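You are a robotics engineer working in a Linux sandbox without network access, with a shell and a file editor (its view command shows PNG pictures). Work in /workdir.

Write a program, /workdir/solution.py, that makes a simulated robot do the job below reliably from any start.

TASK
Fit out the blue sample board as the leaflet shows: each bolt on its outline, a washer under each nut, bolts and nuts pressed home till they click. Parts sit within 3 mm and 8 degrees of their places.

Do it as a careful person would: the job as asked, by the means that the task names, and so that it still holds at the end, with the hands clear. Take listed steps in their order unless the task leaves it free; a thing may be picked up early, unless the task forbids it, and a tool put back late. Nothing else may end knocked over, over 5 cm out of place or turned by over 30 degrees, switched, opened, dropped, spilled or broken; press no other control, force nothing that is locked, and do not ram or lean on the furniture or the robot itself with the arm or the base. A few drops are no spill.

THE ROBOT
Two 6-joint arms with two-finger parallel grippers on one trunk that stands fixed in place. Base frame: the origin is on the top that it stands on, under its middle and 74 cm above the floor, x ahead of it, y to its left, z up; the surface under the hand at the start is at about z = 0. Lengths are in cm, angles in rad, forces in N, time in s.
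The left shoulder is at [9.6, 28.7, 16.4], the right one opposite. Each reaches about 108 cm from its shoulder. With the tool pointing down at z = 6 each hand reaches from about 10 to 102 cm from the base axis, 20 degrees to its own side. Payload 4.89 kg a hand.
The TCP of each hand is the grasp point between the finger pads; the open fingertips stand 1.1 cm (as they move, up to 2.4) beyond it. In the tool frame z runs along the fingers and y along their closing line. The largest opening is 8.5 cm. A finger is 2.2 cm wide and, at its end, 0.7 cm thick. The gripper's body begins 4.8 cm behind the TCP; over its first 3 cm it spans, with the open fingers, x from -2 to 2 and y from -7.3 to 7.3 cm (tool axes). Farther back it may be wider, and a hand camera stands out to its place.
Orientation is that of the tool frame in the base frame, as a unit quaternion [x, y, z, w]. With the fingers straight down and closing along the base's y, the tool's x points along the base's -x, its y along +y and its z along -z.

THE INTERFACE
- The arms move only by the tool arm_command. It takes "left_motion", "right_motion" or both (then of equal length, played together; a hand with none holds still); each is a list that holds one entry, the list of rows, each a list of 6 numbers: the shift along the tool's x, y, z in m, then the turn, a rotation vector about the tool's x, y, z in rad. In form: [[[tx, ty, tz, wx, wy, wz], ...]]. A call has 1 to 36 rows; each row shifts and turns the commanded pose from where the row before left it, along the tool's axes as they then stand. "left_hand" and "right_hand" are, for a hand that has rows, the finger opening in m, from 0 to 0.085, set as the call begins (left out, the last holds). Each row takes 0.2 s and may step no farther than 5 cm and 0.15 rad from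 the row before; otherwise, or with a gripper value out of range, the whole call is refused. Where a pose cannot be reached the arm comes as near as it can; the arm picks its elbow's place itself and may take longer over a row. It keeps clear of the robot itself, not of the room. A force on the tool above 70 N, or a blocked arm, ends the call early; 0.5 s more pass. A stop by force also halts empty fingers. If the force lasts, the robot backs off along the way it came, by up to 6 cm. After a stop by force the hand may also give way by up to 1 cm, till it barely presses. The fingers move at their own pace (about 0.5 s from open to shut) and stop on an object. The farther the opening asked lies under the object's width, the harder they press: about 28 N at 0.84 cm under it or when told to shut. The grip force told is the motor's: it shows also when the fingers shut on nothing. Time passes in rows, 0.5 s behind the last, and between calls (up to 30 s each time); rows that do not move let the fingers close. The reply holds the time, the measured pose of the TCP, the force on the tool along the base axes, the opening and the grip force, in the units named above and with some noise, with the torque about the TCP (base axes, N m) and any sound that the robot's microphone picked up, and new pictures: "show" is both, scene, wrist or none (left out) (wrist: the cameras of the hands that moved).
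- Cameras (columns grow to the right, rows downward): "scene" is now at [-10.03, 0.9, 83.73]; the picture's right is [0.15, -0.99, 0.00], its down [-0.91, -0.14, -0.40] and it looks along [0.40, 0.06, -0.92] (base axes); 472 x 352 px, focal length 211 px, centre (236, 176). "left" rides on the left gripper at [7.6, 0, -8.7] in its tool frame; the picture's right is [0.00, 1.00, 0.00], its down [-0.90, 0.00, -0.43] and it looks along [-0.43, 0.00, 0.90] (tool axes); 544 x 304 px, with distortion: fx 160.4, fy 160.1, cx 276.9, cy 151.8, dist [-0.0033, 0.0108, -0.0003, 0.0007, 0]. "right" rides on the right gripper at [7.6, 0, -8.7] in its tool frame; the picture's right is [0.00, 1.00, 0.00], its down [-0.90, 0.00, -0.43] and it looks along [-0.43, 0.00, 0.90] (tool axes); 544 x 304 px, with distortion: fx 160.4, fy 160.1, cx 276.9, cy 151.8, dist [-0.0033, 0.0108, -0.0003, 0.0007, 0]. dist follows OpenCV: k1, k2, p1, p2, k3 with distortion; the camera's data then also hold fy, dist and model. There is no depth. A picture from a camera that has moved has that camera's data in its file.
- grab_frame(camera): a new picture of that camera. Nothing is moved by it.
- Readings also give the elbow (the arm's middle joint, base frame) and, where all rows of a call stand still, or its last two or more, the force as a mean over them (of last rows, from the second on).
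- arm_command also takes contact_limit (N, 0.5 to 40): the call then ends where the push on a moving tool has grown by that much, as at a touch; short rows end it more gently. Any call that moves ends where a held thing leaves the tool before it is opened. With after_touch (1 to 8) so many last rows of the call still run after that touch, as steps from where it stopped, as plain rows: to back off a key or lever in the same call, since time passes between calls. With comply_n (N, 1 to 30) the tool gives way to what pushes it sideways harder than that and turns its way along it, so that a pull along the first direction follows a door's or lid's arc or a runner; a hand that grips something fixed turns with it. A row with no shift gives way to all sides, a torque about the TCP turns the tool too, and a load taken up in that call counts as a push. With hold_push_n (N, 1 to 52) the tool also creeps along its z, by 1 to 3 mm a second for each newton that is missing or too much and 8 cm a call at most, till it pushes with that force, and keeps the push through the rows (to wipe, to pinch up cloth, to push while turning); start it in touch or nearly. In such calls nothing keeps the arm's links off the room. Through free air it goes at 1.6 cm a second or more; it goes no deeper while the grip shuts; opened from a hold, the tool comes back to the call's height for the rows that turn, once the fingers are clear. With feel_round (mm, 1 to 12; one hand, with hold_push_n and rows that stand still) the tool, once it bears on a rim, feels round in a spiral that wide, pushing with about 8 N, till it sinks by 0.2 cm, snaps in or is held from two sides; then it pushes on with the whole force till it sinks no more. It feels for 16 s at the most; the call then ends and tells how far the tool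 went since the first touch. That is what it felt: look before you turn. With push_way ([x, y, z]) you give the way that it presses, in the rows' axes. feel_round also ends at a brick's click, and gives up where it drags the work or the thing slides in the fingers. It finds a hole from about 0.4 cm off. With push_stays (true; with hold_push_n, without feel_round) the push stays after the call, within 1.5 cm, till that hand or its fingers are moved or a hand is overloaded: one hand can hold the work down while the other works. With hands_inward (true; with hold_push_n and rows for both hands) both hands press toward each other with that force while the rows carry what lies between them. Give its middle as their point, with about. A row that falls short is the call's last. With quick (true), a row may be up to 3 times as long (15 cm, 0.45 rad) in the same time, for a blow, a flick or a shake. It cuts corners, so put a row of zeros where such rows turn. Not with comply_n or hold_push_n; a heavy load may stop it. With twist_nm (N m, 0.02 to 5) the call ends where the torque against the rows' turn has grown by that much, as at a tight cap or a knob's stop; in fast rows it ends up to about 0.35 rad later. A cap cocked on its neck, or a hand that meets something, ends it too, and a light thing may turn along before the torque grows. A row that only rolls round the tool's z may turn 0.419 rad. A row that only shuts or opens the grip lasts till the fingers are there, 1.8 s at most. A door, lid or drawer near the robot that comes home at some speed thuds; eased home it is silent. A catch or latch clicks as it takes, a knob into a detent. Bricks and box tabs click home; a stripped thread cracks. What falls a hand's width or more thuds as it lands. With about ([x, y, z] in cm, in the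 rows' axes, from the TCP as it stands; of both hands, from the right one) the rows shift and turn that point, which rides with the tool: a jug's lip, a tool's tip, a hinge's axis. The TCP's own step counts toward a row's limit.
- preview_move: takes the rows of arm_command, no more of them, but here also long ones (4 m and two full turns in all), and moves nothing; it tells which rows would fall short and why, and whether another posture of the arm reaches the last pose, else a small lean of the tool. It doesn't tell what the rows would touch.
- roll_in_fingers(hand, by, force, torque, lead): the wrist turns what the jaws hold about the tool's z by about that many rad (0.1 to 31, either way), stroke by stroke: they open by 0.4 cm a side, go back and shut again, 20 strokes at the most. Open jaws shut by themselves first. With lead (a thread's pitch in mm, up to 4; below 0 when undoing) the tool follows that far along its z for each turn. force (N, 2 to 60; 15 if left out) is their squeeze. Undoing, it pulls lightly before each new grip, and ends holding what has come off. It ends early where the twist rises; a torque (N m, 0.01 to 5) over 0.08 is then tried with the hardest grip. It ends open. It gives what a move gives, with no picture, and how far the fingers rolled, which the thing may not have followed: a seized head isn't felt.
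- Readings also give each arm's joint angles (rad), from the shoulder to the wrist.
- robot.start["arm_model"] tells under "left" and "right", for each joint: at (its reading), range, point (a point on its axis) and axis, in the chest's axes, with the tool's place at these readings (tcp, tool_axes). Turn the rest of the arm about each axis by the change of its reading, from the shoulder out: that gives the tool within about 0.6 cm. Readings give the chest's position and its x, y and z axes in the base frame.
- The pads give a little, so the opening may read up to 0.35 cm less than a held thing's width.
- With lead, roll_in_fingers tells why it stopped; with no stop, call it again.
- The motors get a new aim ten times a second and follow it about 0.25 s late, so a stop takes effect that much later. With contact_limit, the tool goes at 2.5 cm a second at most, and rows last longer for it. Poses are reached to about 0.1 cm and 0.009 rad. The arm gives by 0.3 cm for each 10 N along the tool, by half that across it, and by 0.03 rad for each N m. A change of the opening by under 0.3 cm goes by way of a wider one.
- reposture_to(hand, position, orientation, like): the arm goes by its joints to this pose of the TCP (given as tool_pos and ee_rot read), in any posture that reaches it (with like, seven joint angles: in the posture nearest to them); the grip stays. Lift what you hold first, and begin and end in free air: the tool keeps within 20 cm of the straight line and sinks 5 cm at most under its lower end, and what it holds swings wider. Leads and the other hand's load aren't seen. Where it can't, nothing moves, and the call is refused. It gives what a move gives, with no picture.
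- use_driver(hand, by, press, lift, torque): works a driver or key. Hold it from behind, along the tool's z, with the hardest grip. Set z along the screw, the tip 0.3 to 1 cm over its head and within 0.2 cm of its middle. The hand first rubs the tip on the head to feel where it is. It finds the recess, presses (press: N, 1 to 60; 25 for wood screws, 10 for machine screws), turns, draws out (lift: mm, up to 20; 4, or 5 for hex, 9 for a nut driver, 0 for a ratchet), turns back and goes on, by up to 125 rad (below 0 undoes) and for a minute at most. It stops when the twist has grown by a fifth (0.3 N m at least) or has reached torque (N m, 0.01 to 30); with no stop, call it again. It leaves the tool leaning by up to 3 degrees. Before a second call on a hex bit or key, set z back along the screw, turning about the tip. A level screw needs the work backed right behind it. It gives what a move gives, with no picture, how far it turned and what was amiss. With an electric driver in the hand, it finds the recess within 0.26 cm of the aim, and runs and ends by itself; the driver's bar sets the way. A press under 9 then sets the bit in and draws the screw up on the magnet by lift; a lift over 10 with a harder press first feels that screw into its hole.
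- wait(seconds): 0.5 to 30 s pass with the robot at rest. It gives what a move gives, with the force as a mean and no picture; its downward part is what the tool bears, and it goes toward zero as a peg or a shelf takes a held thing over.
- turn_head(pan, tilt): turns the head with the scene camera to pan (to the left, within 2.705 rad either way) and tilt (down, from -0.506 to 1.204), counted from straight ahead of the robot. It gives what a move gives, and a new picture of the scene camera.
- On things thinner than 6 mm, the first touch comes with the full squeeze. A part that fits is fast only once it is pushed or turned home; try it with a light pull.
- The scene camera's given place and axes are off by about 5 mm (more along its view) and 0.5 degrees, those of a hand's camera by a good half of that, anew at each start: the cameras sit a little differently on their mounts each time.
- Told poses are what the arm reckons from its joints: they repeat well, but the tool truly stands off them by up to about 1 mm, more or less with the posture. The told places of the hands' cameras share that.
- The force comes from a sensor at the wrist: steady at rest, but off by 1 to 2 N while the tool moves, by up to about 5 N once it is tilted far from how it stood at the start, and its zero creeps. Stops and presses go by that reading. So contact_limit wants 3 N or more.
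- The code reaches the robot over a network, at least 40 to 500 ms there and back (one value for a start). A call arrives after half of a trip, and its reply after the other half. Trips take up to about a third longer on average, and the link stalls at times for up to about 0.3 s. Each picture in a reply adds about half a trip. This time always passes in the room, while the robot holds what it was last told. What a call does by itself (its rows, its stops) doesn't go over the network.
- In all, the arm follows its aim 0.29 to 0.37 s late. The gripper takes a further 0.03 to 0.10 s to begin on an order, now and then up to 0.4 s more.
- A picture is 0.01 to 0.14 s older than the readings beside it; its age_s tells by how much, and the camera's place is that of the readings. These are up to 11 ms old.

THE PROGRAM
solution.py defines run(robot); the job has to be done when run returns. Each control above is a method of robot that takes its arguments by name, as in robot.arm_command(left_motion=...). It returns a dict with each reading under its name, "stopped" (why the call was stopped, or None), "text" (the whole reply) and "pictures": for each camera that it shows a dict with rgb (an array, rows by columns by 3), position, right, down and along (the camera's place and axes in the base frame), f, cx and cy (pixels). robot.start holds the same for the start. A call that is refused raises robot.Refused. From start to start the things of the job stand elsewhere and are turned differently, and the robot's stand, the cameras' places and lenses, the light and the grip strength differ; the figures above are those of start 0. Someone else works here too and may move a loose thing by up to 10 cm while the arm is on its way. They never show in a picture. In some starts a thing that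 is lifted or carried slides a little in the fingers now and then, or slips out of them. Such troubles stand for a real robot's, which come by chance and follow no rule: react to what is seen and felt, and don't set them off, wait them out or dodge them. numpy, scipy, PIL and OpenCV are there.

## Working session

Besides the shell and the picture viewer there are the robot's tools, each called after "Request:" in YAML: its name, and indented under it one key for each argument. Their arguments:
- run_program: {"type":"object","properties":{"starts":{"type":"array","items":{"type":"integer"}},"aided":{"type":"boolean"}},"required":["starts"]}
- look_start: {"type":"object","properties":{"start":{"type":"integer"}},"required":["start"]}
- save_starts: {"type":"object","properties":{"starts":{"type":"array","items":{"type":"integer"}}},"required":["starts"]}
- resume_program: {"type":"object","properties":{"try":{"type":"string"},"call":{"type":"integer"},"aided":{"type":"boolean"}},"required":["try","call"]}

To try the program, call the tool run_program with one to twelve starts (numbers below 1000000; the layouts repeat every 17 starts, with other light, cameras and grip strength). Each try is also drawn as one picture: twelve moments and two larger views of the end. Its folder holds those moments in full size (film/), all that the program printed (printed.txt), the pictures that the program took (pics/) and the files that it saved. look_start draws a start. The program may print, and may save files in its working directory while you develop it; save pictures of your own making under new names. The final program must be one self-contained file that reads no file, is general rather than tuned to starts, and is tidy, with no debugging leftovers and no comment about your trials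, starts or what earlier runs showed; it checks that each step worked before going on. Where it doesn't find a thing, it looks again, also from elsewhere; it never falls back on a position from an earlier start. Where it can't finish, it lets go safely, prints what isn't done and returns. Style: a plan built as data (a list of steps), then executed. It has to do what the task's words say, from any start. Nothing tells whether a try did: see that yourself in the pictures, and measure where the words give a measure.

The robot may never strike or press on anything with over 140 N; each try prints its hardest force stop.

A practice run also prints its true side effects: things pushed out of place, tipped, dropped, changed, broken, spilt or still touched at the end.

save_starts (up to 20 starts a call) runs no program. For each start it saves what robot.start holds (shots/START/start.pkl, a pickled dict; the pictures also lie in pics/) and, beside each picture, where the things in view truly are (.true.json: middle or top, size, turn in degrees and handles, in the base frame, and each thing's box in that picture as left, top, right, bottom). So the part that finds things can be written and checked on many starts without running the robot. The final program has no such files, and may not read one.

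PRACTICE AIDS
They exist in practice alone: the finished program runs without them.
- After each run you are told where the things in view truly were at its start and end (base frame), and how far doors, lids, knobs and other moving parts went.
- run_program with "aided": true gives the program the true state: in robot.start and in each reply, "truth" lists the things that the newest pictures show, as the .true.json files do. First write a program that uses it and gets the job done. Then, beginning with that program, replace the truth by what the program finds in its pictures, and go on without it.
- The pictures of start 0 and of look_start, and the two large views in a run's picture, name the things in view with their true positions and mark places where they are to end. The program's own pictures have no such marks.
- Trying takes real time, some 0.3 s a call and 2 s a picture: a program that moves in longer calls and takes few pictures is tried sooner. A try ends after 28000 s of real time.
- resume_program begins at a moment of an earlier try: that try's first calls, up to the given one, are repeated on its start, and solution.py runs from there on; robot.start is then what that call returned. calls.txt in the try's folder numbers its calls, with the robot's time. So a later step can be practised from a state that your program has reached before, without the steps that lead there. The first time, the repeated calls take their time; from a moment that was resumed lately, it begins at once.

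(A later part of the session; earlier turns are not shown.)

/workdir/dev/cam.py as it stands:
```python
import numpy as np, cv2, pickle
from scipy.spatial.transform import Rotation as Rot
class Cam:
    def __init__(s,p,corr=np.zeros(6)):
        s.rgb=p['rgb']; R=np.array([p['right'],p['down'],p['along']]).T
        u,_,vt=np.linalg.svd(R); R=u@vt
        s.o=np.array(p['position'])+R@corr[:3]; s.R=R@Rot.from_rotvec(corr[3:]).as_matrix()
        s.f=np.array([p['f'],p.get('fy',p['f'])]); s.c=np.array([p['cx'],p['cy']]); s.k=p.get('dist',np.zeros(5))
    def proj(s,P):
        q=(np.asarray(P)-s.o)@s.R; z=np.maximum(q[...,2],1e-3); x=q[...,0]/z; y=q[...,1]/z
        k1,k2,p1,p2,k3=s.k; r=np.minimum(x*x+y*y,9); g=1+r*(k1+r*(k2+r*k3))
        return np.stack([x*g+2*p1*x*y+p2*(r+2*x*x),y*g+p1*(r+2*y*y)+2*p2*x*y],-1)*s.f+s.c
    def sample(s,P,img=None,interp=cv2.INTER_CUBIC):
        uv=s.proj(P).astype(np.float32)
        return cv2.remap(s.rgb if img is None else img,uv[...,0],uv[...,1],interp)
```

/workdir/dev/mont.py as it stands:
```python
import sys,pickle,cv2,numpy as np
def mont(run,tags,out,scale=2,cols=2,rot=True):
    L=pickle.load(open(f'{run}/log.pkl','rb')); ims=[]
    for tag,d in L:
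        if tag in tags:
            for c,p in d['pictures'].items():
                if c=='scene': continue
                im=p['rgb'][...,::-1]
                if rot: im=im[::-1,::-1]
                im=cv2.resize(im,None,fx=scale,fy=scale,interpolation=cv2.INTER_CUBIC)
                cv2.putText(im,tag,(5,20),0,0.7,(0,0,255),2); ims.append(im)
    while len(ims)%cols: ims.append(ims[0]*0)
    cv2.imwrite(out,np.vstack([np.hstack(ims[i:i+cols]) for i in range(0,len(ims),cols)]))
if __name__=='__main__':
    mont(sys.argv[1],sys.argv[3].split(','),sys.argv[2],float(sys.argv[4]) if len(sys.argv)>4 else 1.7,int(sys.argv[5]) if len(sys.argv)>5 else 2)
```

View /workdir/v/a.png

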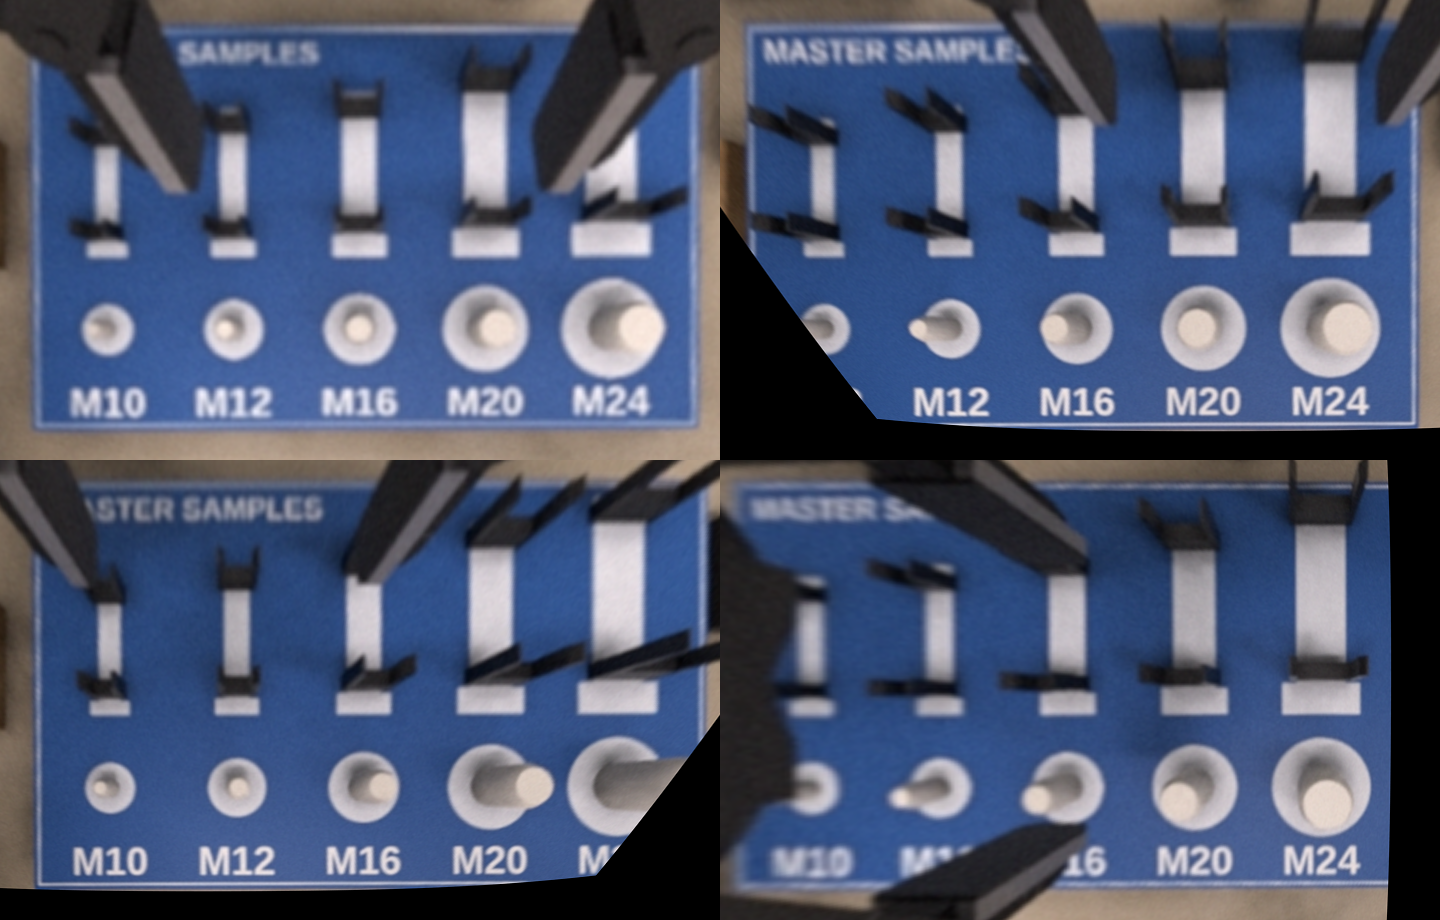

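```bash
cd /workdir && cat > dev/base.py <<'EOF'
import numpy as np, pickle, cv2, time
from scipy.spatial.transform import Rotation as Rot
DOWN=np.diag([-1.0,1,-1])
def wrap(a,period=2*np.pi): return (a+period/2)%period-period/2
def rz(a): return Rot.from_euler('z',a).as_matrix()
def down(yaw=0.0, pitch=0.0, roll=0.0):
    return rz(yaw) @ DOWN @ Rot.from_rotvec([roll,pitch,0]).as_matrix()
LOG=[]; TRUTH={}
def note(d):
    for t in d.get('truth',[]) or []:
        if t['name']!='washer board' or t['size'][0]>24: TRUTH[t['name']]=t
class Arm:
    def __init__(s, robot, side):
        s.r=robot; s.side=side; s.take(robot.start); s.sign=1 if side=='left' else -1
        s.base=np.array([6.0,42*s.sign]); s.off=13.33
    def take(s, d):
        note(d); s.d=d; s.p=np.array(d[s.side+'_tool_pos'],float); s.R=Rot.from_quat(d[s.side+'_ee_rot']).as_matrix()
        s.F=np.array(d[s.side+'_force']); s.open=d[s.side+'_opening']
    def polar(s,p,R):
        d=p[:2]-s.base; r=np.sqrt(max(d@d-s.off**2,1.0)); az=np.arctan2(d[1],d[0])+s.sign*np.arctan2(s.off,r)
        q=Rot.from_matrix(R@DOWN).as_quat(); yaw=2*np.arctan2(q[2],q[3])
        lean=Rot.from_matrix(down(yaw).T@R).as_rotvec()
        return np.array([az,r,p[2],wrap(yaw-az),lean[1],lean[0]])
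    def pose(s,az,r,z,spin=0,pitch=0,roll=0):
        return np.append(s.base,z)+rz(az)@[r,-s.sign*s.off,0], down(az+spin,pitch,roll)
    def arc(s,a,b):
        qa,qb=s.polar(*a),s.polar(*b); d=qb-qa
        n=int(max(np.linalg.norm([d[0]*(max(qa[1],qb[1])+5),d[1],d[2]])/4.2,np.linalg.norm([d[0]+d[3],d[4],d[5]])/0.14))+1
        return [s.pose(*(qa+d*k/n)) for k in range(1,n)]+[b]
    def rows(s,poses,step=4.8,turn=0.145):
        p0,R0=s.p,s.R; out=[]
        for p,R in poses:
            rv=Rot.from_matrix(R0.T@R).as_rotvec()
            n=max(1,int(np.ceil(np.linalg.norm(p-p0)/step)),int(np.ceil(np.linalg.norm(rv)/turn)))
            for k in range(n):
                out.append([float(x) for x in list(R0.T@(p-p0)/n/100)+list(rv/n)]); R0=R0@Rot.from_rotvec(rv/n).as_matrix()
            p0=p
        return out
    def go(s,p=None,R=None,hand=None,step=4.8,still=0,show=None,tag='',arc=False,rows=None,quiet=False,**kw):
        p=s.p if p is None else np.array(p,float); R=s.R if R is None else R
        if rows is None: rows=s.rows(s.arc((s.p,s.R),(p,R)) if arc else [(p,R)],step)
        rows=rows+[[0.0]*6]*still
        while rows:
            a={s.side+'_motion':[rows[:36]]}; rows=rows[36:]
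            if hand is not None: a[s.side+'_hand']=hand/100
            if show and not rows: a['show']=show
            d=s.r.arm_command(**a,**kw); s.take(d)
            if d['stopped']: break
        h=s.side
        extra=[l for l in d['text'].split('\n') if not l.startswith(('left_','right_','chest','head','time','left joints','right joints'))]
        if not quiet or extra: print(tag,h[0],'t',d['time'],'at',s.p,'err',np.round(s.p-p,2),'F',d[h+'_force'],'open',d[h+'_opening'],d[h+'_grasp_force'],extra or '')
        if show: LOG.append((tag,dict(d)))
        return d
def save():
    pickle.dump(LOG,open('log.pkl','wb')); pickle.dump(TRUTH,open('truth.pkl','wb'))
EOF
cat dev/base.py > solution.py; cat >> solution.py <<'EOF'
def run(robot):
    L=Arm(robot,'left'); R=Arm(robot,'right')
    b=np.array(TRUTH['blue sample board']['centre'])
    try:
        for A in (L,R):
            A.go([A.p[0],A.p[1],36],quiet=True)
            A.go(*A.pose(A.sign*2.2,34,36),arc=True,quiet=True,show='both' if A is R else None,tag='parked')
        for A in (L,R):
            A.take(robot.wait(seconds=0.5)); g=A.sign; n=A.side[0]
            A.go(*A.pose(g*0.35,46,36,0,0.2),arc=True,quiet=True,show='wrist',tag=n+'high')
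            A.go(*A.pose(g*0.55,36,18,0,0.2),arc=True,quiet=True,show='wrist',tag=n+'s0')
            A.go(*A.pose(g*0.0,36,18,0,0.2),arc=True,quiet=True,show='wrist',tag=n+'s1')
            A.go([26,g*30,18],down(0,0.4),arc=True,quiet=True,show='wrist',tag=n+'s2')
            A.go([22,g*12,16],down(-g*2.8,0),arc=True,quiet=True,show='wrist',tag=n+'s3')
            for k,yaw in enumerate((-3.0,-1.6,0,1.6)):
                A.go([max(b[0],24),b[1],11],down(g*yaw),arc=True,quiet=True)
                A.go([max(b[0],24),b[1],11],down(g*yaw),quiet=True,show='wrist',tag=n+'c%d'%k)
            if A is L:
                for p in ([16.5,29.8,2],[8.3,-1.6,2]):
                    rows=A.rows([(np.array([p[0],p[1],12]),down(2.0)),(np.array(p),down(2.0))],400,6)
                    d=robot.preview_move(left_motion=[rows]); print(d)
            A.go(*A.pose(0,34,36),arc=True,quiet=True)
            A.go(*A.pose(g*2.2,34,36),arc=True,quiet=True)
    finally: save()
EOF
```

```text
(no output)
```

Request:
run_program:
  starts: [2]
  aided: true

```text
start 2: the program ran to its end; ended at 102 s after 38 calls; force stops 0; side effects: none; picture: runs/004_start2/film.png
truly, at the start (base frame, cm): blue sample board middle [20.8, 3.8, 2.7], turned 94.0 degrees; size twenty washer middle [34.0, -19.9, 2.8], turned -83.0 degrees; size twenty-four washer middle [35.2, -29.5, 2.8], turned -83.0 degrees; size ten nut middle [42.9, -25.5, 0.4], turned 58.0 degrees; size ten bolt middle [30.9, 40.4, 2.3], turned -92.0 degrees; size twelve bolt middle [41.8, 36.2, 0.8], turned -63.0 degrees; size sixteen bolt middle [28.8, 50.6, 1.0], turned 143.0 degrees; size twenty nut middle [0.8, -29.6, 0.8], turned 175.0 degrees; size twenty bolt middle [38.3, 7.1, 1.3],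 turned 48.0 degrees; size twenty-four nut middle [22.5, -24.6, 1.0], turned 42.0 degrees; size twenty-four bolt middle [21.1, 29.3, 1.7], turned 26.0 degrees; leaflet middle [56.4, 3.0, 13.3], turned -90.0 degrees; bolt rest middle [30.6, 35.2, 2.2], turned -92.0 degrees; washer board middle [35.2, -29.5, 1.6], turned -83.0 degrees
truly, at the end (base frame, cm): blue sample board middle [20.8, 3.8, 2.7], turned 94.0 degrees; size twenty washer middle [34.0, -19.9, 2.8], turned -83.0 degrees; size twenty-four washer middle [35.2, -29.5, 2.8], turned -83.0 degrees; size ten bolt middle [30.9, 40.4, 2.3], turned -92.0 degrees; size twelve bolt middle [41.8, 36.2, 0.8], turned -63.0 degrees; size sixteen bolt middle [28.8, 50.6, 1.0], turned 143.0 degrees; size twenty nut middle [0.8, -29.6, 0.8], turned 175.0 degrees; size twenty bolt middle [38.3, 7.1, 1.3], turned 48.0 degrees; size twenty-four nut middle [22.5, -24.6, 1.0], turned 42.0 degrees; size twenty-four bolt middle [21.1, 29.3, 1.7], turned 26.0 degrees; short divider middle [10.5, -77.6, 3.0], turned 0.0 degrees; short divider middle [10.5, -80.8, 3.0], turned 0.0 degrees; short divider middle [10.5, -84.0, 3.0], turned 0.0 degrees; short divider middle [10.5, -87.2, 3.0], turned 0.0 degrees; short divider holder middle [10.5, -84.0, 1.2], turned 0.0 degrees; short divider middle [10.5, -90.4, 3.0], turned 0.0 degrees
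 1, 2 (row 1: joint 6 at its end (1 is at the shoulder); short by 3.1 cm and 0.07 rad; no clear posture reaches the last pose from here)', 'left hand would fall short': 'row 1, 2 (row 1: joint 6 at its end (1 is at the shoulder); short by 3.1 cm and 0.07 rad; no clear posture reaches the last pose from here)', 'truth': [{'name': 'blue sample board', 'centre': [20.8, 3.8, 2.7], 'size': [33.0, 20.0, 5.3], 'yaw': 94.0, 'tilt': 0, 'foot_top_z': [0.0, 5.4]}, {'name': 'size twenty washer', 'centre': [34.0, -19.9, 2.8], 'size': [3.7, 3.7, 0.3], 'yaw': -83.0, 'tilt': 0, 'foot_top_z': [2.6, 2.9]}, {'name': 'size twenty-four washer', 'centre': [35.2, -29.5, 2.8], 'size': [4.4, 4.4, 0.4], 'yaw': -83.0, 'tilt': 0, 'foot_top_z': [2.6, 3.0]}, {'name': 'size ten bolt', 'centre': [30.9, 40.4, 2.3], 'size': [1.7, 6.6, 2.0], 'yaw': -92.0, 'tilt': 9, 'foot_top_z': [1.2, 3.4]}, {'name': 'size twelve bolt', 'centre': [41.8, 36.2, 0.8], 'size': [1.9, 7.2, 2.2], 'yaw': -63.0, 'tilt': 30, 'foot_top_z': [-0.9, 2.4]}, {'name': 'size sixteen bolt', 'centre': [28.8, 50.6, 1.0], 'size': [2.4, 8.0, 2.8], 'yaw': 143.0, 'tilt': 30, 'foot_top_z': [-1.0, 3.1]}, {'name': 'size twenty nut', 'centre': [0.8, -29.6, 0.8], 'size': [3.0, 3.5, 1.6], 'yaw': 175.0, 'tilt': 0, 'foot_top_z': [0.0, 1.6]}, {'name': 'size twenty bolt', 'centre': [38.3, 7.1, 1.3], 'size': [3.0, 9.2, 3.5], 'yaw': 48.0, 'tilt': 30, 'foot_top_z': [-1.3, 3.8]}, {'name': 'size twenty-four nut', 'centre': [22.5, -24.6, 1.0], 'size': [3.6, 4.2, 1.9], 'yaw': 42.0, 'tilt': 0, 'foot_top_z': [0.0, 1.9]}, {'name': 'size twenty-four bolt', 'centre': [21.1, 29.3, 1.7], 'size': [3.6, 10.5, 4.2], 'yaw': 26.0, 'tilt': 6, 'foot_top_z': [-0.9, 4.3]}, {'name': 'leaflet', 'centre': [56.4, 3.0, 13.3], 'size': [42.0, 19.3, 26.5], 'yaw': -90.0, 'tilt': 0, 'foot_top_z':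 [0.0, 26.5]}, {'name': 'bolt rest', 'centre': [30.6, 35.2, 2.2], 'size': [24.4, 6.8, 4.5], 'yaw': -92.0, 'tilt': 0, 'foot_top_z': [0.0, 4.5]}, {'name': 'short divider', 'centre': [10.5, -77.6, 3.0], 'size': [10.0, 0.3, 4.0], 'yaw': 0.0, 'tilt': 0, 'foot_top_z': [1.0, 5.0]}, {'name': 'short divider', 'centre': [10.5, -80.8, 3.0], 'size': [10.0, 0.3, 4.0], 'yaw': 0.0, 'tilt': 0, 'foot_top_z': [1.0, 5.0]}, {'name': 'short divider', 'centre': [10.5, -84.0, 3.0], 'size': [10.0, 0.3, 4.0], 'yaw': 0.0, 'tilt': 0, 'foot_top_z': [1.0, 5.0]}, {'name': 'washer board', 'centre': [35.2, -29.5, 1.6], 'size': [25.2, 6.0, 3.2], 'yaw': -83.0, 'tilt': 0, 'foot_top_z': [0.0, 3.2]}], 'pictures': {}}
```

```bash
cd /workdir && cut -c1-420 runs/004_start2/printed.txt; python3 dev/mont.py runs/004_start2 v/a.png lhigh,ls0,ls1,ls2,ls3,lc0,lc2,rhigh,rs0,rs1,rs2,rs3 1 3
```

```text
{'stopped': None, 'text': "left hand would fall short: row 1, 2 (row 1: the arm would meet the robot's body; short by 4.7 cm and 0.07 rad; no clear posture reaches the last pose from here; it does with the tool turned by [0.244, -0.087, 0.0] rad about the base axes)", 'left hand would fall short': "row 1, 2 (row 1: the arm would meet the robot's body; short by 4.7 cm and 0.07 rad; no clear posture reaches the last po
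{'stopped': None, 'text': 'left hand would fall short: row 1, 2 (row 1: joint 6 at its end (1 is at the shoulder); short by 3.1 cm and 0.07 rad; no clear posture reaches the last pose from here)', 'left hand would fall short': 'row 1, 2 (row 1: joint 6 at its end (1 is at the shoulder); short by 3.1 cm and 0.07 rad; no clear posture reaches the last pose from here)', 'truth': [{'name': 'blue sample board', 'centre': 
```

View /workdir/v/a.png

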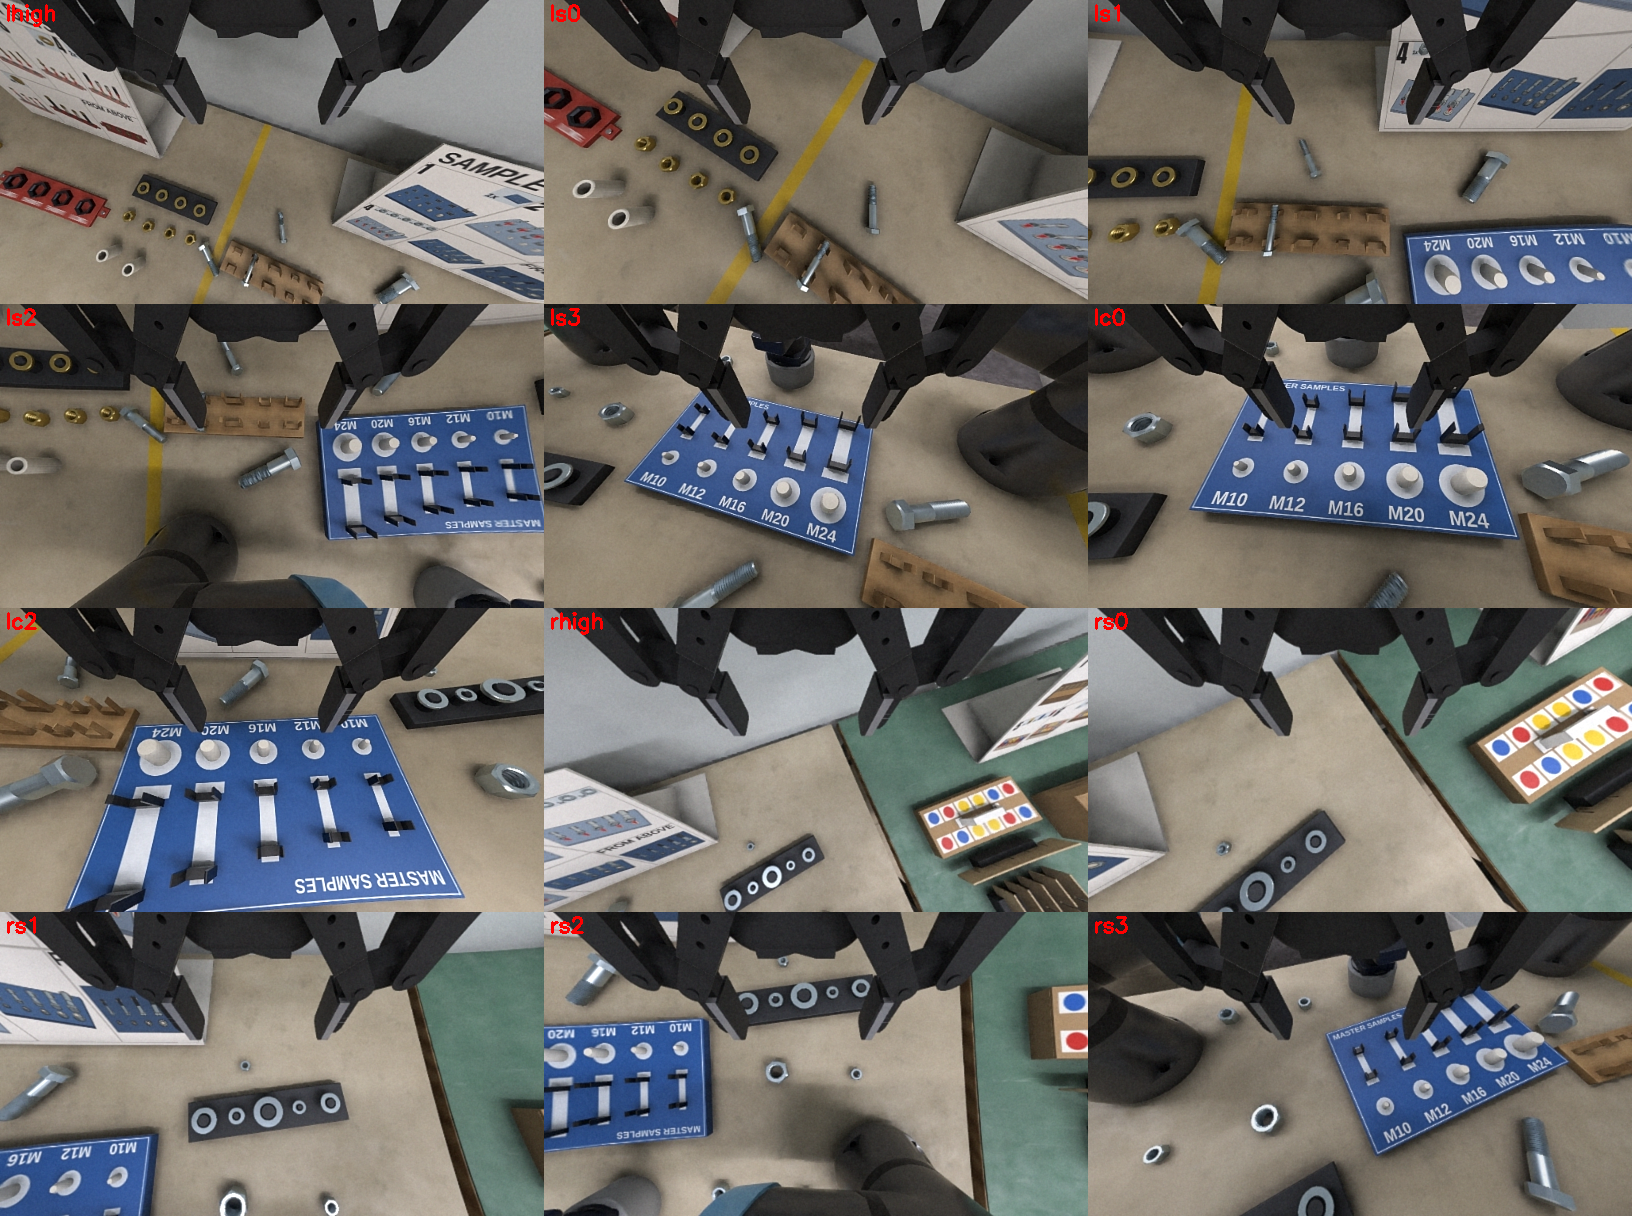

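```bash
cd /workdir && cat dev/base.py > solution.py; cat >> solution.py <<'EOF'
def run(robot):
    L=Arm(robot,'left'); R=Arm(robot,'right')
    b=np.array(TRUTH['blue sample board']['centre'])
    try:
        for A in (L,R):
            A.go([A.p[0],A.p[1],36],quiet=True)
            A.go(*A.pose(A.sign*2.2,34,36),arc=True,quiet=True,show='scene' if A is R else None,tag='parked')
        for A in (L,R):
            A.take(robot.wait(seconds=0.5)); g=A.sign; n=A.side[0]
            A.go(*A.pose(g*0.6,38,36,0,0.2),arc=True,quiet=True)
            A.go([42,g*50,16],down(0,0.2),arc=True,quiet=True,show='wrist',tag=n+'s0')
            A.go([44,g*24,16],down(0,0.0),arc=True,quiet=True,show='wrist',tag=n+'s1')
            A.go([27,g*36,16],down(0,0.4),arc=True,quiet=True,show='wrist',tag=n+'s2')
            A.go([24,g*14,16],down(-g*2.8,0),arc=True,quiet=True)
            A.go([12,g*14,12],down(-g*2.8,0),arc=True,quiet=True,show='wrist',tag=n+'s3')
            for k,yaw in enumerate((-3.0,-1.6,0,1.6)):
                A.go([max(b[0],24),b[1],11],down(g*yaw),arc=True,quiet=True)
                A.go([max(b[0],24),b[1],11],down(g*yaw),quiet=True,show='wrist',tag=n+'c%d'%k)
            A.go(*A.pose(0,34,36),arc=True,quiet=True)
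            A.go(*A.pose(g*2.2,34,36),arc=True,quiet=True)
    finally: save()
EOF
```

```text
(no output)
```

Request:
run_program:
  starts: [18,19,21,22,23,27,28,32,33]
  aided: true

```text
start 18: the program ran to its end; ended at 100 s after 39 calls; force stops 0; side effects: none; picture: runs/005_start18/film.png
truly, at the start (base frame, cm): blue sample board middle [33.5, 12.7, 2.7], turned -93.0 degrees; size ten washer middle [42.1, -23.9, 2.7], turned -86.0 degrees; size twelve washer middle [41.5, -14.4, 2.7], turned -86.0 degrees; size sixteen washer middle [42.4, -28.7, 2.8], turned -86.0 degrees; size twenty washer middle [41.2, -9.6, 2.8], turned -86.0 degrees; size twenty-four washer middle [41.8, -19.1, 2.8], turned -86.0 degrees; size ten nut middle [53.0, -12.4, 0.4], turned 96.0 degrees; size ten bolt middle [36.8, 49.6, 2.3], turned -85.0 degrees; size twelve bolt middle [45.3, 42.8, 0.8], turned 156.0 degrees; size sixteen nut middle [48.5, -2.3, 0.7], turned 168.0 degrees; size sixteen bolt middle [36.2, 60.5, 1.0], turned -160.0 degrees; size twenty nut middle [12.3, -8.5, 0.8], turned -169.0 degrees; size twenty bolt middle [38.0, 34.7, 3.1], turned -85.0 degrees; size twenty-four nut middle [27.9, -8.2, 1.0], turned 80.0 degrees; size twenty-four bolt middle [28.3, 58.8, 1.7], turned -168.0 degrees; leaflet middle [61.4, 13.0, 13.3], turned -90.0 degrees
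truly, at the end (base frame, cm): blue sample board middle [33.5, 12.7, 2.7], turned -93.0 degrees; size twenty washer middle [41.2, -9.6, 2.8], turned -86.0 degrees; size twenty-four washer middle [41.8, -19.1, 2.8], turned -86.0 degrees; size ten bolt middle [36.8, 49.6, 2.3], turned -85.0 degrees; size twelve bolt middle [45.3, 42.8, 0.8], turned 156.0 degrees; size sixteen nut middle [48.5, -2.3, 0.7], turned 168.0 degrees; size sixteen bolt middle [36.2, 60.5, 1.0], turned -160.0 degrees; size twenty nut middle [12.3, -8.5, 0.8], turned -169.0 degrees; size twenty bolt middle [38.0, 34.7, 3.1], turned -85.0 degrees; size twenty-four nut middle [27.9, -8.2, 1.0], turned 80.0 degrees; short divider middle [15.5, -77.2, 3.0], turned 0.0 degrees; short divider middle [15.5, -80.4, 3.0], turned 0.0 degrees; short divider middle [15.5, -74.0, 3.0], turned 0.0 degrees; short divider middle [15.5, -70.8, 3.0], turned 0.0 degrees; short divider middle [15.5, -67.6, 3.0], turned 0.0 degrees; short divider holder middle [15.5, -74.0, 1.2], turned 0.0 degrees

start 19: the program ran to its end; ended at 101 s after 38 calls; force stops 0; side effects: none; picture: runs/005_start19/film.png
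truly, at the start (base frame, cm): blue sample board middle [20.8, 3.8, 2.7], turned 94.0 degrees; size twenty washer middle [34.0, -19.9, 2.8], turned -83.0 degrees; size twenty-four washer middle [35.2, -29.5, 2.8], turned -83.0 degrees; size ten nut middle [42.9, -25.5, 0.4], turned 58.0 degrees; size ten bolt middle [30.9, 40.4, 2.3], turned -92.0 degrees; size twelve bolt middle [41.8, 36.2, 0.8], turned -63.0 degrees; size sixteen nut middle [2.2, -15.2, 0.7], turned 174.0 degrees; size twenty nut middle [0.8, -29.6, 0.8], turned 175.0 degrees; size twenty bolt middle [38.3, 7.1, 1.3], turned 48.0 degrees; size twenty-four nut middle [22.5, -24.6, 1.0], turned 42.0 degrees; size twenty-four bolt middle [21.1, 29.3, 1.7], turned 26.0 degrees; leaflet middle [56.4, 3.0, 13.3], turned -90.0 degrees; washer board middle [35.2, -29.5, 1.6], turned -83.0 degrees; bolt rest middle [30.6, 35.2, 2.2], turned -92.0 degrees
truly, at the end (base frame, cm): blue sample board middle [20.8, 3.8, 2.7], turned 94.0 degrees; size twenty washer middle [34.0, -19.9, 2.8], turned -83.0 degrees; size twenty-four washer middle [35.2, -29.5, 2.8], turned -83.0 degrees; size ten bolt middle [30.9, 40.4, 2.3], turned -92.0 degrees; size twelve bolt middle [41.8, 36.2, 0.8], turned -63.0 degrees; size sixteen nut middle [2.2, -15.2, 0.7], turned 174.0 degrees; size sixteen bolt middle [28.8, 50.6, 1.0], turned 143.0 degrees; size twenty nut middle [0.8, -29.6, 0.8], turned 175.0 degrees; size twenty bolt middle [38.3, 7.1, 1.3], turned 48.0 degrees; size twenty-four nut middle [22.5, -24.6, 1.0], turned 42.0 degrees; size twenty-four bolt middle [21.1, 29.3, 1.7], turned 26.0 degrees; short divider middle [10.5, -77.6, 3.0], turned 0.0 degrees; short divider middle [10.5, -80.8, 3.0],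 turned 0.0 degrees; short divider middle [10.5, -84.0, 3.0], turned 0.0 degrees; short divider middle [10.5, -87.2, 3.0], turned 0.0 degrees; short divider holder middle [10.5, -84.0, 1.2], turned 0.0 degrees

start 21: the program ran to its end; ended at 110 s after 39 calls; force stops 0; side effects: none; picture: runs/005_start21/film.png
truly, at the start (base frame, cm): blue sample board middle [22.4, -10.8, 2.7], turned -80.0 degrees; size ten washer middle [41.5, -42.7, 2.7], turned -85.0 degrees; size twelve washer middle [40.7, -33.2, 2.7], turned -85.0 degrees; size sixteen washer middle [41.9, -47.5, 2.8], turned -85.0 degrees; size twenty washer middle [40.2, -28.4, 2.8], turned -85.0 degrees; size twenty-four washer middle [41.1, -38.0, 2.8], turned -85.0 degrees; size ten nut middle [48.5, -28.6, 0.4], turned -116.0 degrees; size ten bolt middle [40.5, 34.0, 2.3], turned -88.0 degrees; size twelve bolt middle [24.3, 23.2, 0.8], turned 5.0 degrees; size sixteen nut middle [39.2, -6.8, 0.7], turned 161.0 degrees; size sixteen bolt middle [46.7, 8.8, 1.0], turned 30.0 degrees; size twenty nut middle [29.2, -41.0, 0.8], turned -100.0 degrees; size twenty bolt middle [26.4, 15.2, 1.3], turned -101.0 degrees; size twenty-four nut middle [45.3, -7.0, 1.0], turned -63.0 degrees; size twenty-four bolt middle [39.4, 43.1, 1.5], turned 0.0 degrees; leaflet middle [61.3, -6.1, 13.3], turned -90.0 degrees
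truly, at the end (base frame, cm): blue sample board middle [22.4, -10.8, 2.7], turned -80.0 degrees; size twenty washer middle [40.2, -28.4, 2.8], turned -85.0 degrees; size twenty-four washer middle [41.1, -38.0, 2.8], turned -85.0 degrees; size ten bolt middle [40.5, 34.0, 2.3], turned -88.0 degrees; size twelve bolt middle [24.3, 23.2, 0.8], turned 5.0 degrees; size sixteen nut middle [39.2, -6.8, 0.7], turned 161.0 degrees; size sixteen bolt middle [46.7, 8.8, 1.0], turned 30.0 degrees; size twenty nut middle [29.2, -41.0, 0.8], turned -100.0 degrees; size twenty bolt middle [26.4, 15.2, 1.3], turned -101.0 degrees; size twenty-four nut middle [45.3, -7.0, 1.0], turned -63.0 degrees; size twenty-four bolt middle [39.4, 43.1, 1.5], turned 0.0 degrees; short divider middle [15.5, -87.6, 3.0], turned 0.0 degrees; short divider middle [15.5, -90.8, 3.0], turned 0.0 degrees; short divider middle [15.5, -94.0, 3.0], turned 0.0 degrees; short divider middle [15.5, -97.2, 3.0], turned 0.0 degrees; short divider holder middle [15.5, -94.0, 1.2], turned 0.0 degrees

start 22: the program ran to its end; ended at 100 s after 39 calls; force stops 0; side effects: none; picture: runs/005_start22/film.png
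truly, at the start (base frame, cm): blue sample board middle [25.1, 2.5, 2.7], turned -4.0 degrees; size ten washer middle [38.4, -34.6, 2.7], turned -77.0 degrees; size twelve washer middle [36.4, -25.3, 2.7], turned -77.0 degrees; size sixteen washer middle [39.5, -39.3, 2.8], turned -77.0 degrees; size twenty washer middle [35.3, -20.6, 2.8], turned -77.0 degrees; size twenty-four washer middle [37.4, -30.0, 2.8], turned -77.0 degrees; size ten bolt middle [35.4, 40.5, 2.3], turned -94.0 degrees; size twelve bolt middle [26.9, 39.1, 0.8], turned -160.0 degrees; size sixteen nut middle [48.5, -42.3, 0.7], turned -10.0 degrees; size sixteen bolt middle [33.9, 49.9, 1.0], turned -58.0 degrees; size twenty nut middle [48.5, -28.3, 0.8], turned -91.0 degrees; size twenty bolt middle [22.5, 26.3, 1.3], turned 88.0 degrees; size twenty-four nut middle [25.9, -34.3, 1.0], turned 24.0 degrees; size twenty-four bolt middle [44.2, 21.8, 1.7], turned 168.0 degrees; leaflet middle [60.1, 0.4, 13.3], turned -94.0 degrees; washer board middle [37.4, -30.0, 1.6], turned -77.0 degrees
truly, at the end (base frame, cm): blue sample board middle [25.1, 2.5, 2.7], turned -4.0 degrees; size twenty-four washer middle [37.4, -30.0, 2.8], turned -77.0 degrees; size ten bolt middle [35.4, 40.5, 2.3], turned -94.0 degrees; size twelve bolt middle [26.9, 39.1, 0.8], turned -160.0 degrees; size sixteen bolt middle [33.9, 49.9, 1.0], turned -58.0 degrees; size twenty nut middle [48.5, -28.3, 0.8], turned -91.0 degrees; size twenty bolt middle [22.5, 26.3, 1.3], turned 88.0 degrees; size twenty-four nut middle [25.9, -34.3, 1.0], turned 24.0 degrees; size twenty-four bolt middle [44.2, 21.8, 1.7], turned 168.0 degrees; short divider middle [15.5, -77.6, 3.0], turned 0.0 degrees; short divider middle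 [15.5, -80.8, 3.0], turned 0.0 degrees; short divider middle [15.5, -84.0, 3.0], turned 0.0 degrees; short divider middle [15.5, -87.2, 3.0], turned 0.0 degrees; short divider holder middle [15.5, -84.0, 1.2], turned 0.0 degrees; short divider middle [15.5, -90.4, 3.0], turned 0.0 degrees; long divider middle [24.5, -84.0, 3.0], turned -90.0 degrees

start 23: the program ran to its end; ended at 111 s after 39 calls; force stops 0; side effects: none; picture: runs/005_start23/film.png
truly, at the start (base frame, cm): blue sample board middle [38.6, 13.6, 2.7], turned -88.0 degrees; size ten washer middle [41.1, -24.2, 2.7], turned -84.0 degrees; size twelve washer middle [40.0, -14.6, 2.7], turned -84.0 degrees; size sixteen washer middle [41.6, -29.0, 2.8], turned -84.0 degrees; size twenty washer middle [39.5, -9.9, 2.8], turned -84.0 degrees; size twenty-four washer middle [40.6, -19.4, 2.8], turned -84.0 degrees; size ten nut middle [40.9, -41.6, 0.4], turned 140.0 degrees; size ten bolt middle [36.0, 49.7, 2.3], turned -86.0 degrees; size twelve bolt middle [46.8, 40.0, 0.8], turned -131.0 degrees; size sixteen bolt middle [42.3, 55.5, 1.6], turned 90.0 degrees; size twenty nut middle [19.2, -16.4, 0.8], turned 156.0 degrees; size twenty-four nut middle [9.1, -2.5, 1.0], turned 102.0 degrees; size twenty-four bolt middle [31.0, 58.9, 1.5], turned -86.0 degrees; leaflet middle [61.4, 13.0, 13.3], turned -90.0 degrees; washer board middle [40.6, -19.4, 1.6], turned -84.0 degrees; bolt rest middle [36.4, 44.4, 2.2], turned -86.0 degrees
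truly, at the end (base frame, cm): blue sample board middle [31.2, 11.4, 2.7], turned -93.0 degrees; size twenty-four washer middle [40.6, -19.4, 2.8], turned -84.0 degrees; size twelve nut middle [18.2, 9.5, 0.5], turned 17.0 degrees; size twelve bolt middle [46.8, 40.0, 0.8], turned -131.0 degrees; size sixteen bolt middle [42.3, 55.5, 1.6], turned 90.0 degrees; size twenty nut middle [19.2, -16.4, 0.8], turned 156.0 degrees; size twenty bolt middle [21.2, 43.7, 1.3], turned 15.0 degrees; size twenty-four nut middle [9.1, -2.5, 1.0], turned 102.0 degrees; short divider middle [15.5, -77.2, 3.0], turned 0.0 degrees; short divider middle [15.5, -80.4, 3.0], turned 0.0 degrees; short divider middle [15.5, -74.0, 3.0], turned 0.0 degrees; short divider middle [15.5, -70.8, 3.0], turned 0.0 degrees; short divider middle [15.5, -67.6, 3.0], turned 0.0 degrees; short divider holder middle [15.5, -74.0, 1.2], turned 0.0 degrees; long divider middle [24.5, -74.0, 3.0], turned -90.0 degrees; long divider holder middle [24.5, -74.0, 1.2], turned -90.0 degrees

start 27: the simulator could not run this start; take another

start 28: the program ran to its end; ended at 99 s after 38 calls; force stops 0; side effects: none; picture: runs/005_start28/film.png
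truly, at the start (base frame, cm): blue sample board middle [21.2, 2.7, 2.7], turned 81.0 degrees; size ten washer middle [39.3, -35.8, 2.7], turned -90.0 degrees; size twelve washer middle [39.3, -26.2, 2.7], turned -90.0 degrees; size sixteen washer middle [39.3, -40.6, 2.8], turned -90.0 degrees; size twenty washer middle [39.2, -21.4, 2.8], turned -90.0 degrees; size twenty-four washer middle [39.3, -31.0, 2.8], turned -90.0 degrees; size ten bolt middle [35.1, 40.3, 2.3], turned -94.0 degrees; size twelve nut middle [36.5, -3.0, 0.5], turned -66.0 degrees; size twelve bolt middle [39.5, 30.9, 0.9], turned -173.0 degrees; size sixteen bolt middle [42.1, 18.5, 1.0], turned 166.0 degrees; size twenty nut middle [49.2, -26.9, 0.8], turned 114.0 degrees; size twenty bolt middle [25.2, 32.5, 1.3], turned -174.0 degrees; size twenty-four nut middle [25.6, -39.3, 1.0], turned -85.0 degrees; size twenty-four bolt middle [46.7, 40.0, 1.7], turned -71.0 degrees; washer board middle [39.3, -31.0, 1.6], turned -90.0 degrees; leaflet middle [61.4, 3.0, 13.3], turned -90.0 degrees
truly, at the end (base frame, cm): blue sample board middle [21.2, 2.7, 2.7], turned 81.0 degrees; size twenty-four washer middle [39.3, -31.0, 2.8], turned -90.0 degrees; size ten bolt middle [35.1, 40.3, 2.3], turned -94.0 degrees; size twelve nut middle [36.5, -3.0, 0.5], turned -66.0 degrees; size twelve bolt middle [39.5, 30.9, 0.9], turned -173.0 degrees; size sixteen bolt middle [42.1, 18.5, 1.0], turned 166.0 degrees; size twenty nut middle [49.2, -26.9, 0.8], turned 114.0 degrees; size twenty bolt middle [25.2, 32.5, 1.3], turned -174.0 degrees; size twenty-four nut middle [25.6, -39.3, 1.0], turned -85.0 degrees; size twenty-four bolt middle [46.7, 40.0, 1.7], turned -71.0 degrees; short divider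 middle [15.5, -77.6, 3.0], turned 0.0 degrees; short divider middle [15.5, -80.8, 3.0], turned 0.0 degrees; short divider middle [15.5, -84.0, 3.0], turned 0.0 degrees; short divider middle [15.5, -87.2, 3.0], turned 0.0 degrees; short divider holder middle [15.5, -84.0, 1.2], turned 0.0 degrees; short divider middle [15.5, -90.4, 3.0], turned 0.0 degrees

start 32: the program ran to its end; ended at 112 s after 39 calls; force stops 0; side effects: none; picture: runs/005_start32/film.png
truly, at the start (base frame, cm): blue sample board middle [33.5, 13.0, 2.7], turned -90.0 degrees; size ten washer middle [39.7, -23.0, 2.7], turned -75.0 degrees; size twelve washer middle [37.2, -13.7, 2.7], turned -75.0 degrees; size sixteen washer middle [40.9, -27.6, 2.8], turned -75.0 degrees; size twenty washer middle [35.9, -9.1, 2.8], turned -75.0 degrees; size twenty-four washer middle [38.4, -18.4, 2.8], turned -75.0 degrees; size ten bolt middle [35.5, 50.0, 2.3], turned -90.0 degrees; size twelve bolt middle [27.5, 58.5, 0.8], turned -47.0 degrees; size sixteen nut middle [39.1, -39.8, 0.7], turned 173.0 degrees; size sixteen bolt middle [34.3, 62.8, 1.0], turned 108.0 degrees; size twenty nut middle [27.6, -16.3, 0.8], turned 178.0 degrees; size twenty bolt middle [21.8, 43.1, 1.3], turned 151.0 degrees; size twenty-four nut middle [12.9, 4.9, 1.0], turned -87.0 degrees; size twenty-four bolt middle [47.6, 47.2, 1.7], turned -51.0 degrees; leaflet middle [57.2, 17.5, 13.3], turned -89.0 degrees; bolt rest middle [35.5, 44.8, 2.2], turned -90.0 degrees
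truly, at the end (base frame, cm): blue sample board middle [33.5, 13.0, 2.7], turned -90.0 degrees; size twenty washer middle [35.9, -9.1, 2.8], turned -75.0 degrees; size twenty-four washer middle [38.4, -18.4, 2.8], turned -75.0 degrees; size ten bolt middle [35.5, 50.0, 2.3], turned -90.0 degrees; size twelve nut middle [19.3, -0.6, 0.5], turned -151.0 degrees; size sixteen nut middle [39.1, -39.8, 0.7], turned 173.0 degrees; size twenty nut middle [27.6, -16.3, 0.8], turned 178.0 degrees; size twenty bolt middle [21.8, 43.1, 1.3], turned 151.0 degrees; size twenty-four nut middle [12.9, 4.9, 1.0], turned -87.0 degrees; size twenty-four bolt middle [47.6, 47.2, 1.7], turned -51.0 degrees; short divider middle [15.5, -77.2, 3.0], turned 0.0 degrees; short divider middle [15.5, -74.0, 3.0], turned 0.0 degrees; short divider middle [15.5, -80.4, 3.0], turned 0.0 degrees; short divider middle [15.5, -70.8, 3.0], turned 0.0 degrees; short divider middle [15.5, -67.6, 3.0], turned 0.0 degrees; short divider holder middle [15.5, -74.0, 1.2], turned 0.0 degrees

start 33: the program ran to its end; ended at 106 s after 38 calls; force stops 0; side effects: none; picture: runs/005_start33/film.png
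truly, at the start (base frame, cm): blue sample board middle [30.1, 2.1, 2.7], turned -89.0 degrees; size ten washer middle [33.1, -38.0, 2.7], turned -95.0 degrees; size twelve washer middle [34.0, -28.4, 2.7], turned -95.0 degrees; size sixteen washer middle [32.6, -42.7, 2.8], turned -95.0 degrees; size twenty washer middle [34.5, -23.6, 2.8], turned -95.0 degrees; size twenty-four washer middle [33.6, -33.2, 2.8], turned -95.0 degrees; size ten bolt middle [30.5, 40.1, 2.3], turned -90.0 degrees; size twelve nut middle [45.7, -26.2, 0.5], turned 59.0 degrees; size twelve bolt middle [20.5, 36.9, 0.8], turned -131.0 degrees; size sixteen nut middle [12.7, -23.3, 0.7], turned 64.0 degrees; size sixteen bolt middle [36.2, 47.9, 1.7], turned 115.0 degrees; size twenty nut middle [47.9, -33.0, 0.8], turned -175.0 degrees; size twenty bolt middle [40.2, 27.3, 1.3], turned -76.0 degrees; size twenty-four nut middle [9.6, -8.0, 1.0], turned 52.0 degrees; size twenty-four bolt middle [19.8, 30.1, 1.7], turned -85.0 degrees; leaflet middle [53.6, -0.5, 13.3], turned -86.0 degrees
truly, at the end (base frame, cm): blue sample board middle [30.1, 2.1, 2.7], turned -89.0 degrees; size sixteen washer middle [32.6, -42.7, 2.8], turned -95.0 degrees; size twenty washer middle [34.5, -23.6, 2.8], turned -95.0 degrees; size twenty-four washer middle [33.6, -33.2, 2.8], turned -95.0 degrees; size ten nut middle [8.7, -13.4, 0.4], turned -94.0 degrees; size ten bolt middle [30.5, 40.1, 2.3], turned -90.0 degrees; size twelve bolt middle [20.5, 36.9, 0.8], turned -131.0 degrees; size sixteen nut middle [12.7, -23.3, 0.7], turned 64.0 degrees; size sixteen bolt middle [36.2, 47.9, 1.7], turned 115.0 degrees; size twenty nut middle [47.9, -33.0, 0.8], turned -175.0 degrees; size twenty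 bolt middle [40.2, 27.3, 1.3], turned -76.0 degrees; size twenty-four nut middle [9.6, -8.0, 1.0], turned 52.0 degrees; size twenty-four bolt middle [19.8, 30.1, 1.7], turned -85.0 degrees; short divider middle [10.5, -77.6, 3.0], turned 0.0 degrees; short divider middle [10.5, -80.8, 3.0], turned 0.0 degrees; short divider middle [10.5, -84.0, 3.0], turned 0.0 degrees
```

```bash
cd /workdir/dev && cat > t3.py <<'EOF'
from cam import *
rows=[]
for s,P in [(21,[39.4,43.1,1.5]),(23,[42.3,55.5,1.6]),(23,[31,58.9,1.5]),(33,[36.2,47.9,1.7]),(32,[34.3,62.8,1]),(18,[33,60,1])]:
    L=dict(pickle.load(open(f'../runs/005_start{s}/log.pkl','rb')))
    ims=[]
    for t in ('ls0','ls2'):
        c=Cam(L[t]['pictures']['left']); uv=c.proj(P)
        im=cv2.getRectSubPix(c.rgb,(110,100),tuple(uv))
        ims.append(cv2.resize(im,None,fx=3,fy=3,interpolation=cv2.INTER_CUBIC)[::-1,::-1,::-1])
    rows.append(np.hstack(ims))
cv2.imwrite('../v/a.png',np.vstack([np.hstack(rows[i:i+2]) for i in (0,2,4)]))
EOF
python3 t3.py; cat ../runs/005*/printed.txt | cut -c1-300
```

```text
(no output)
```

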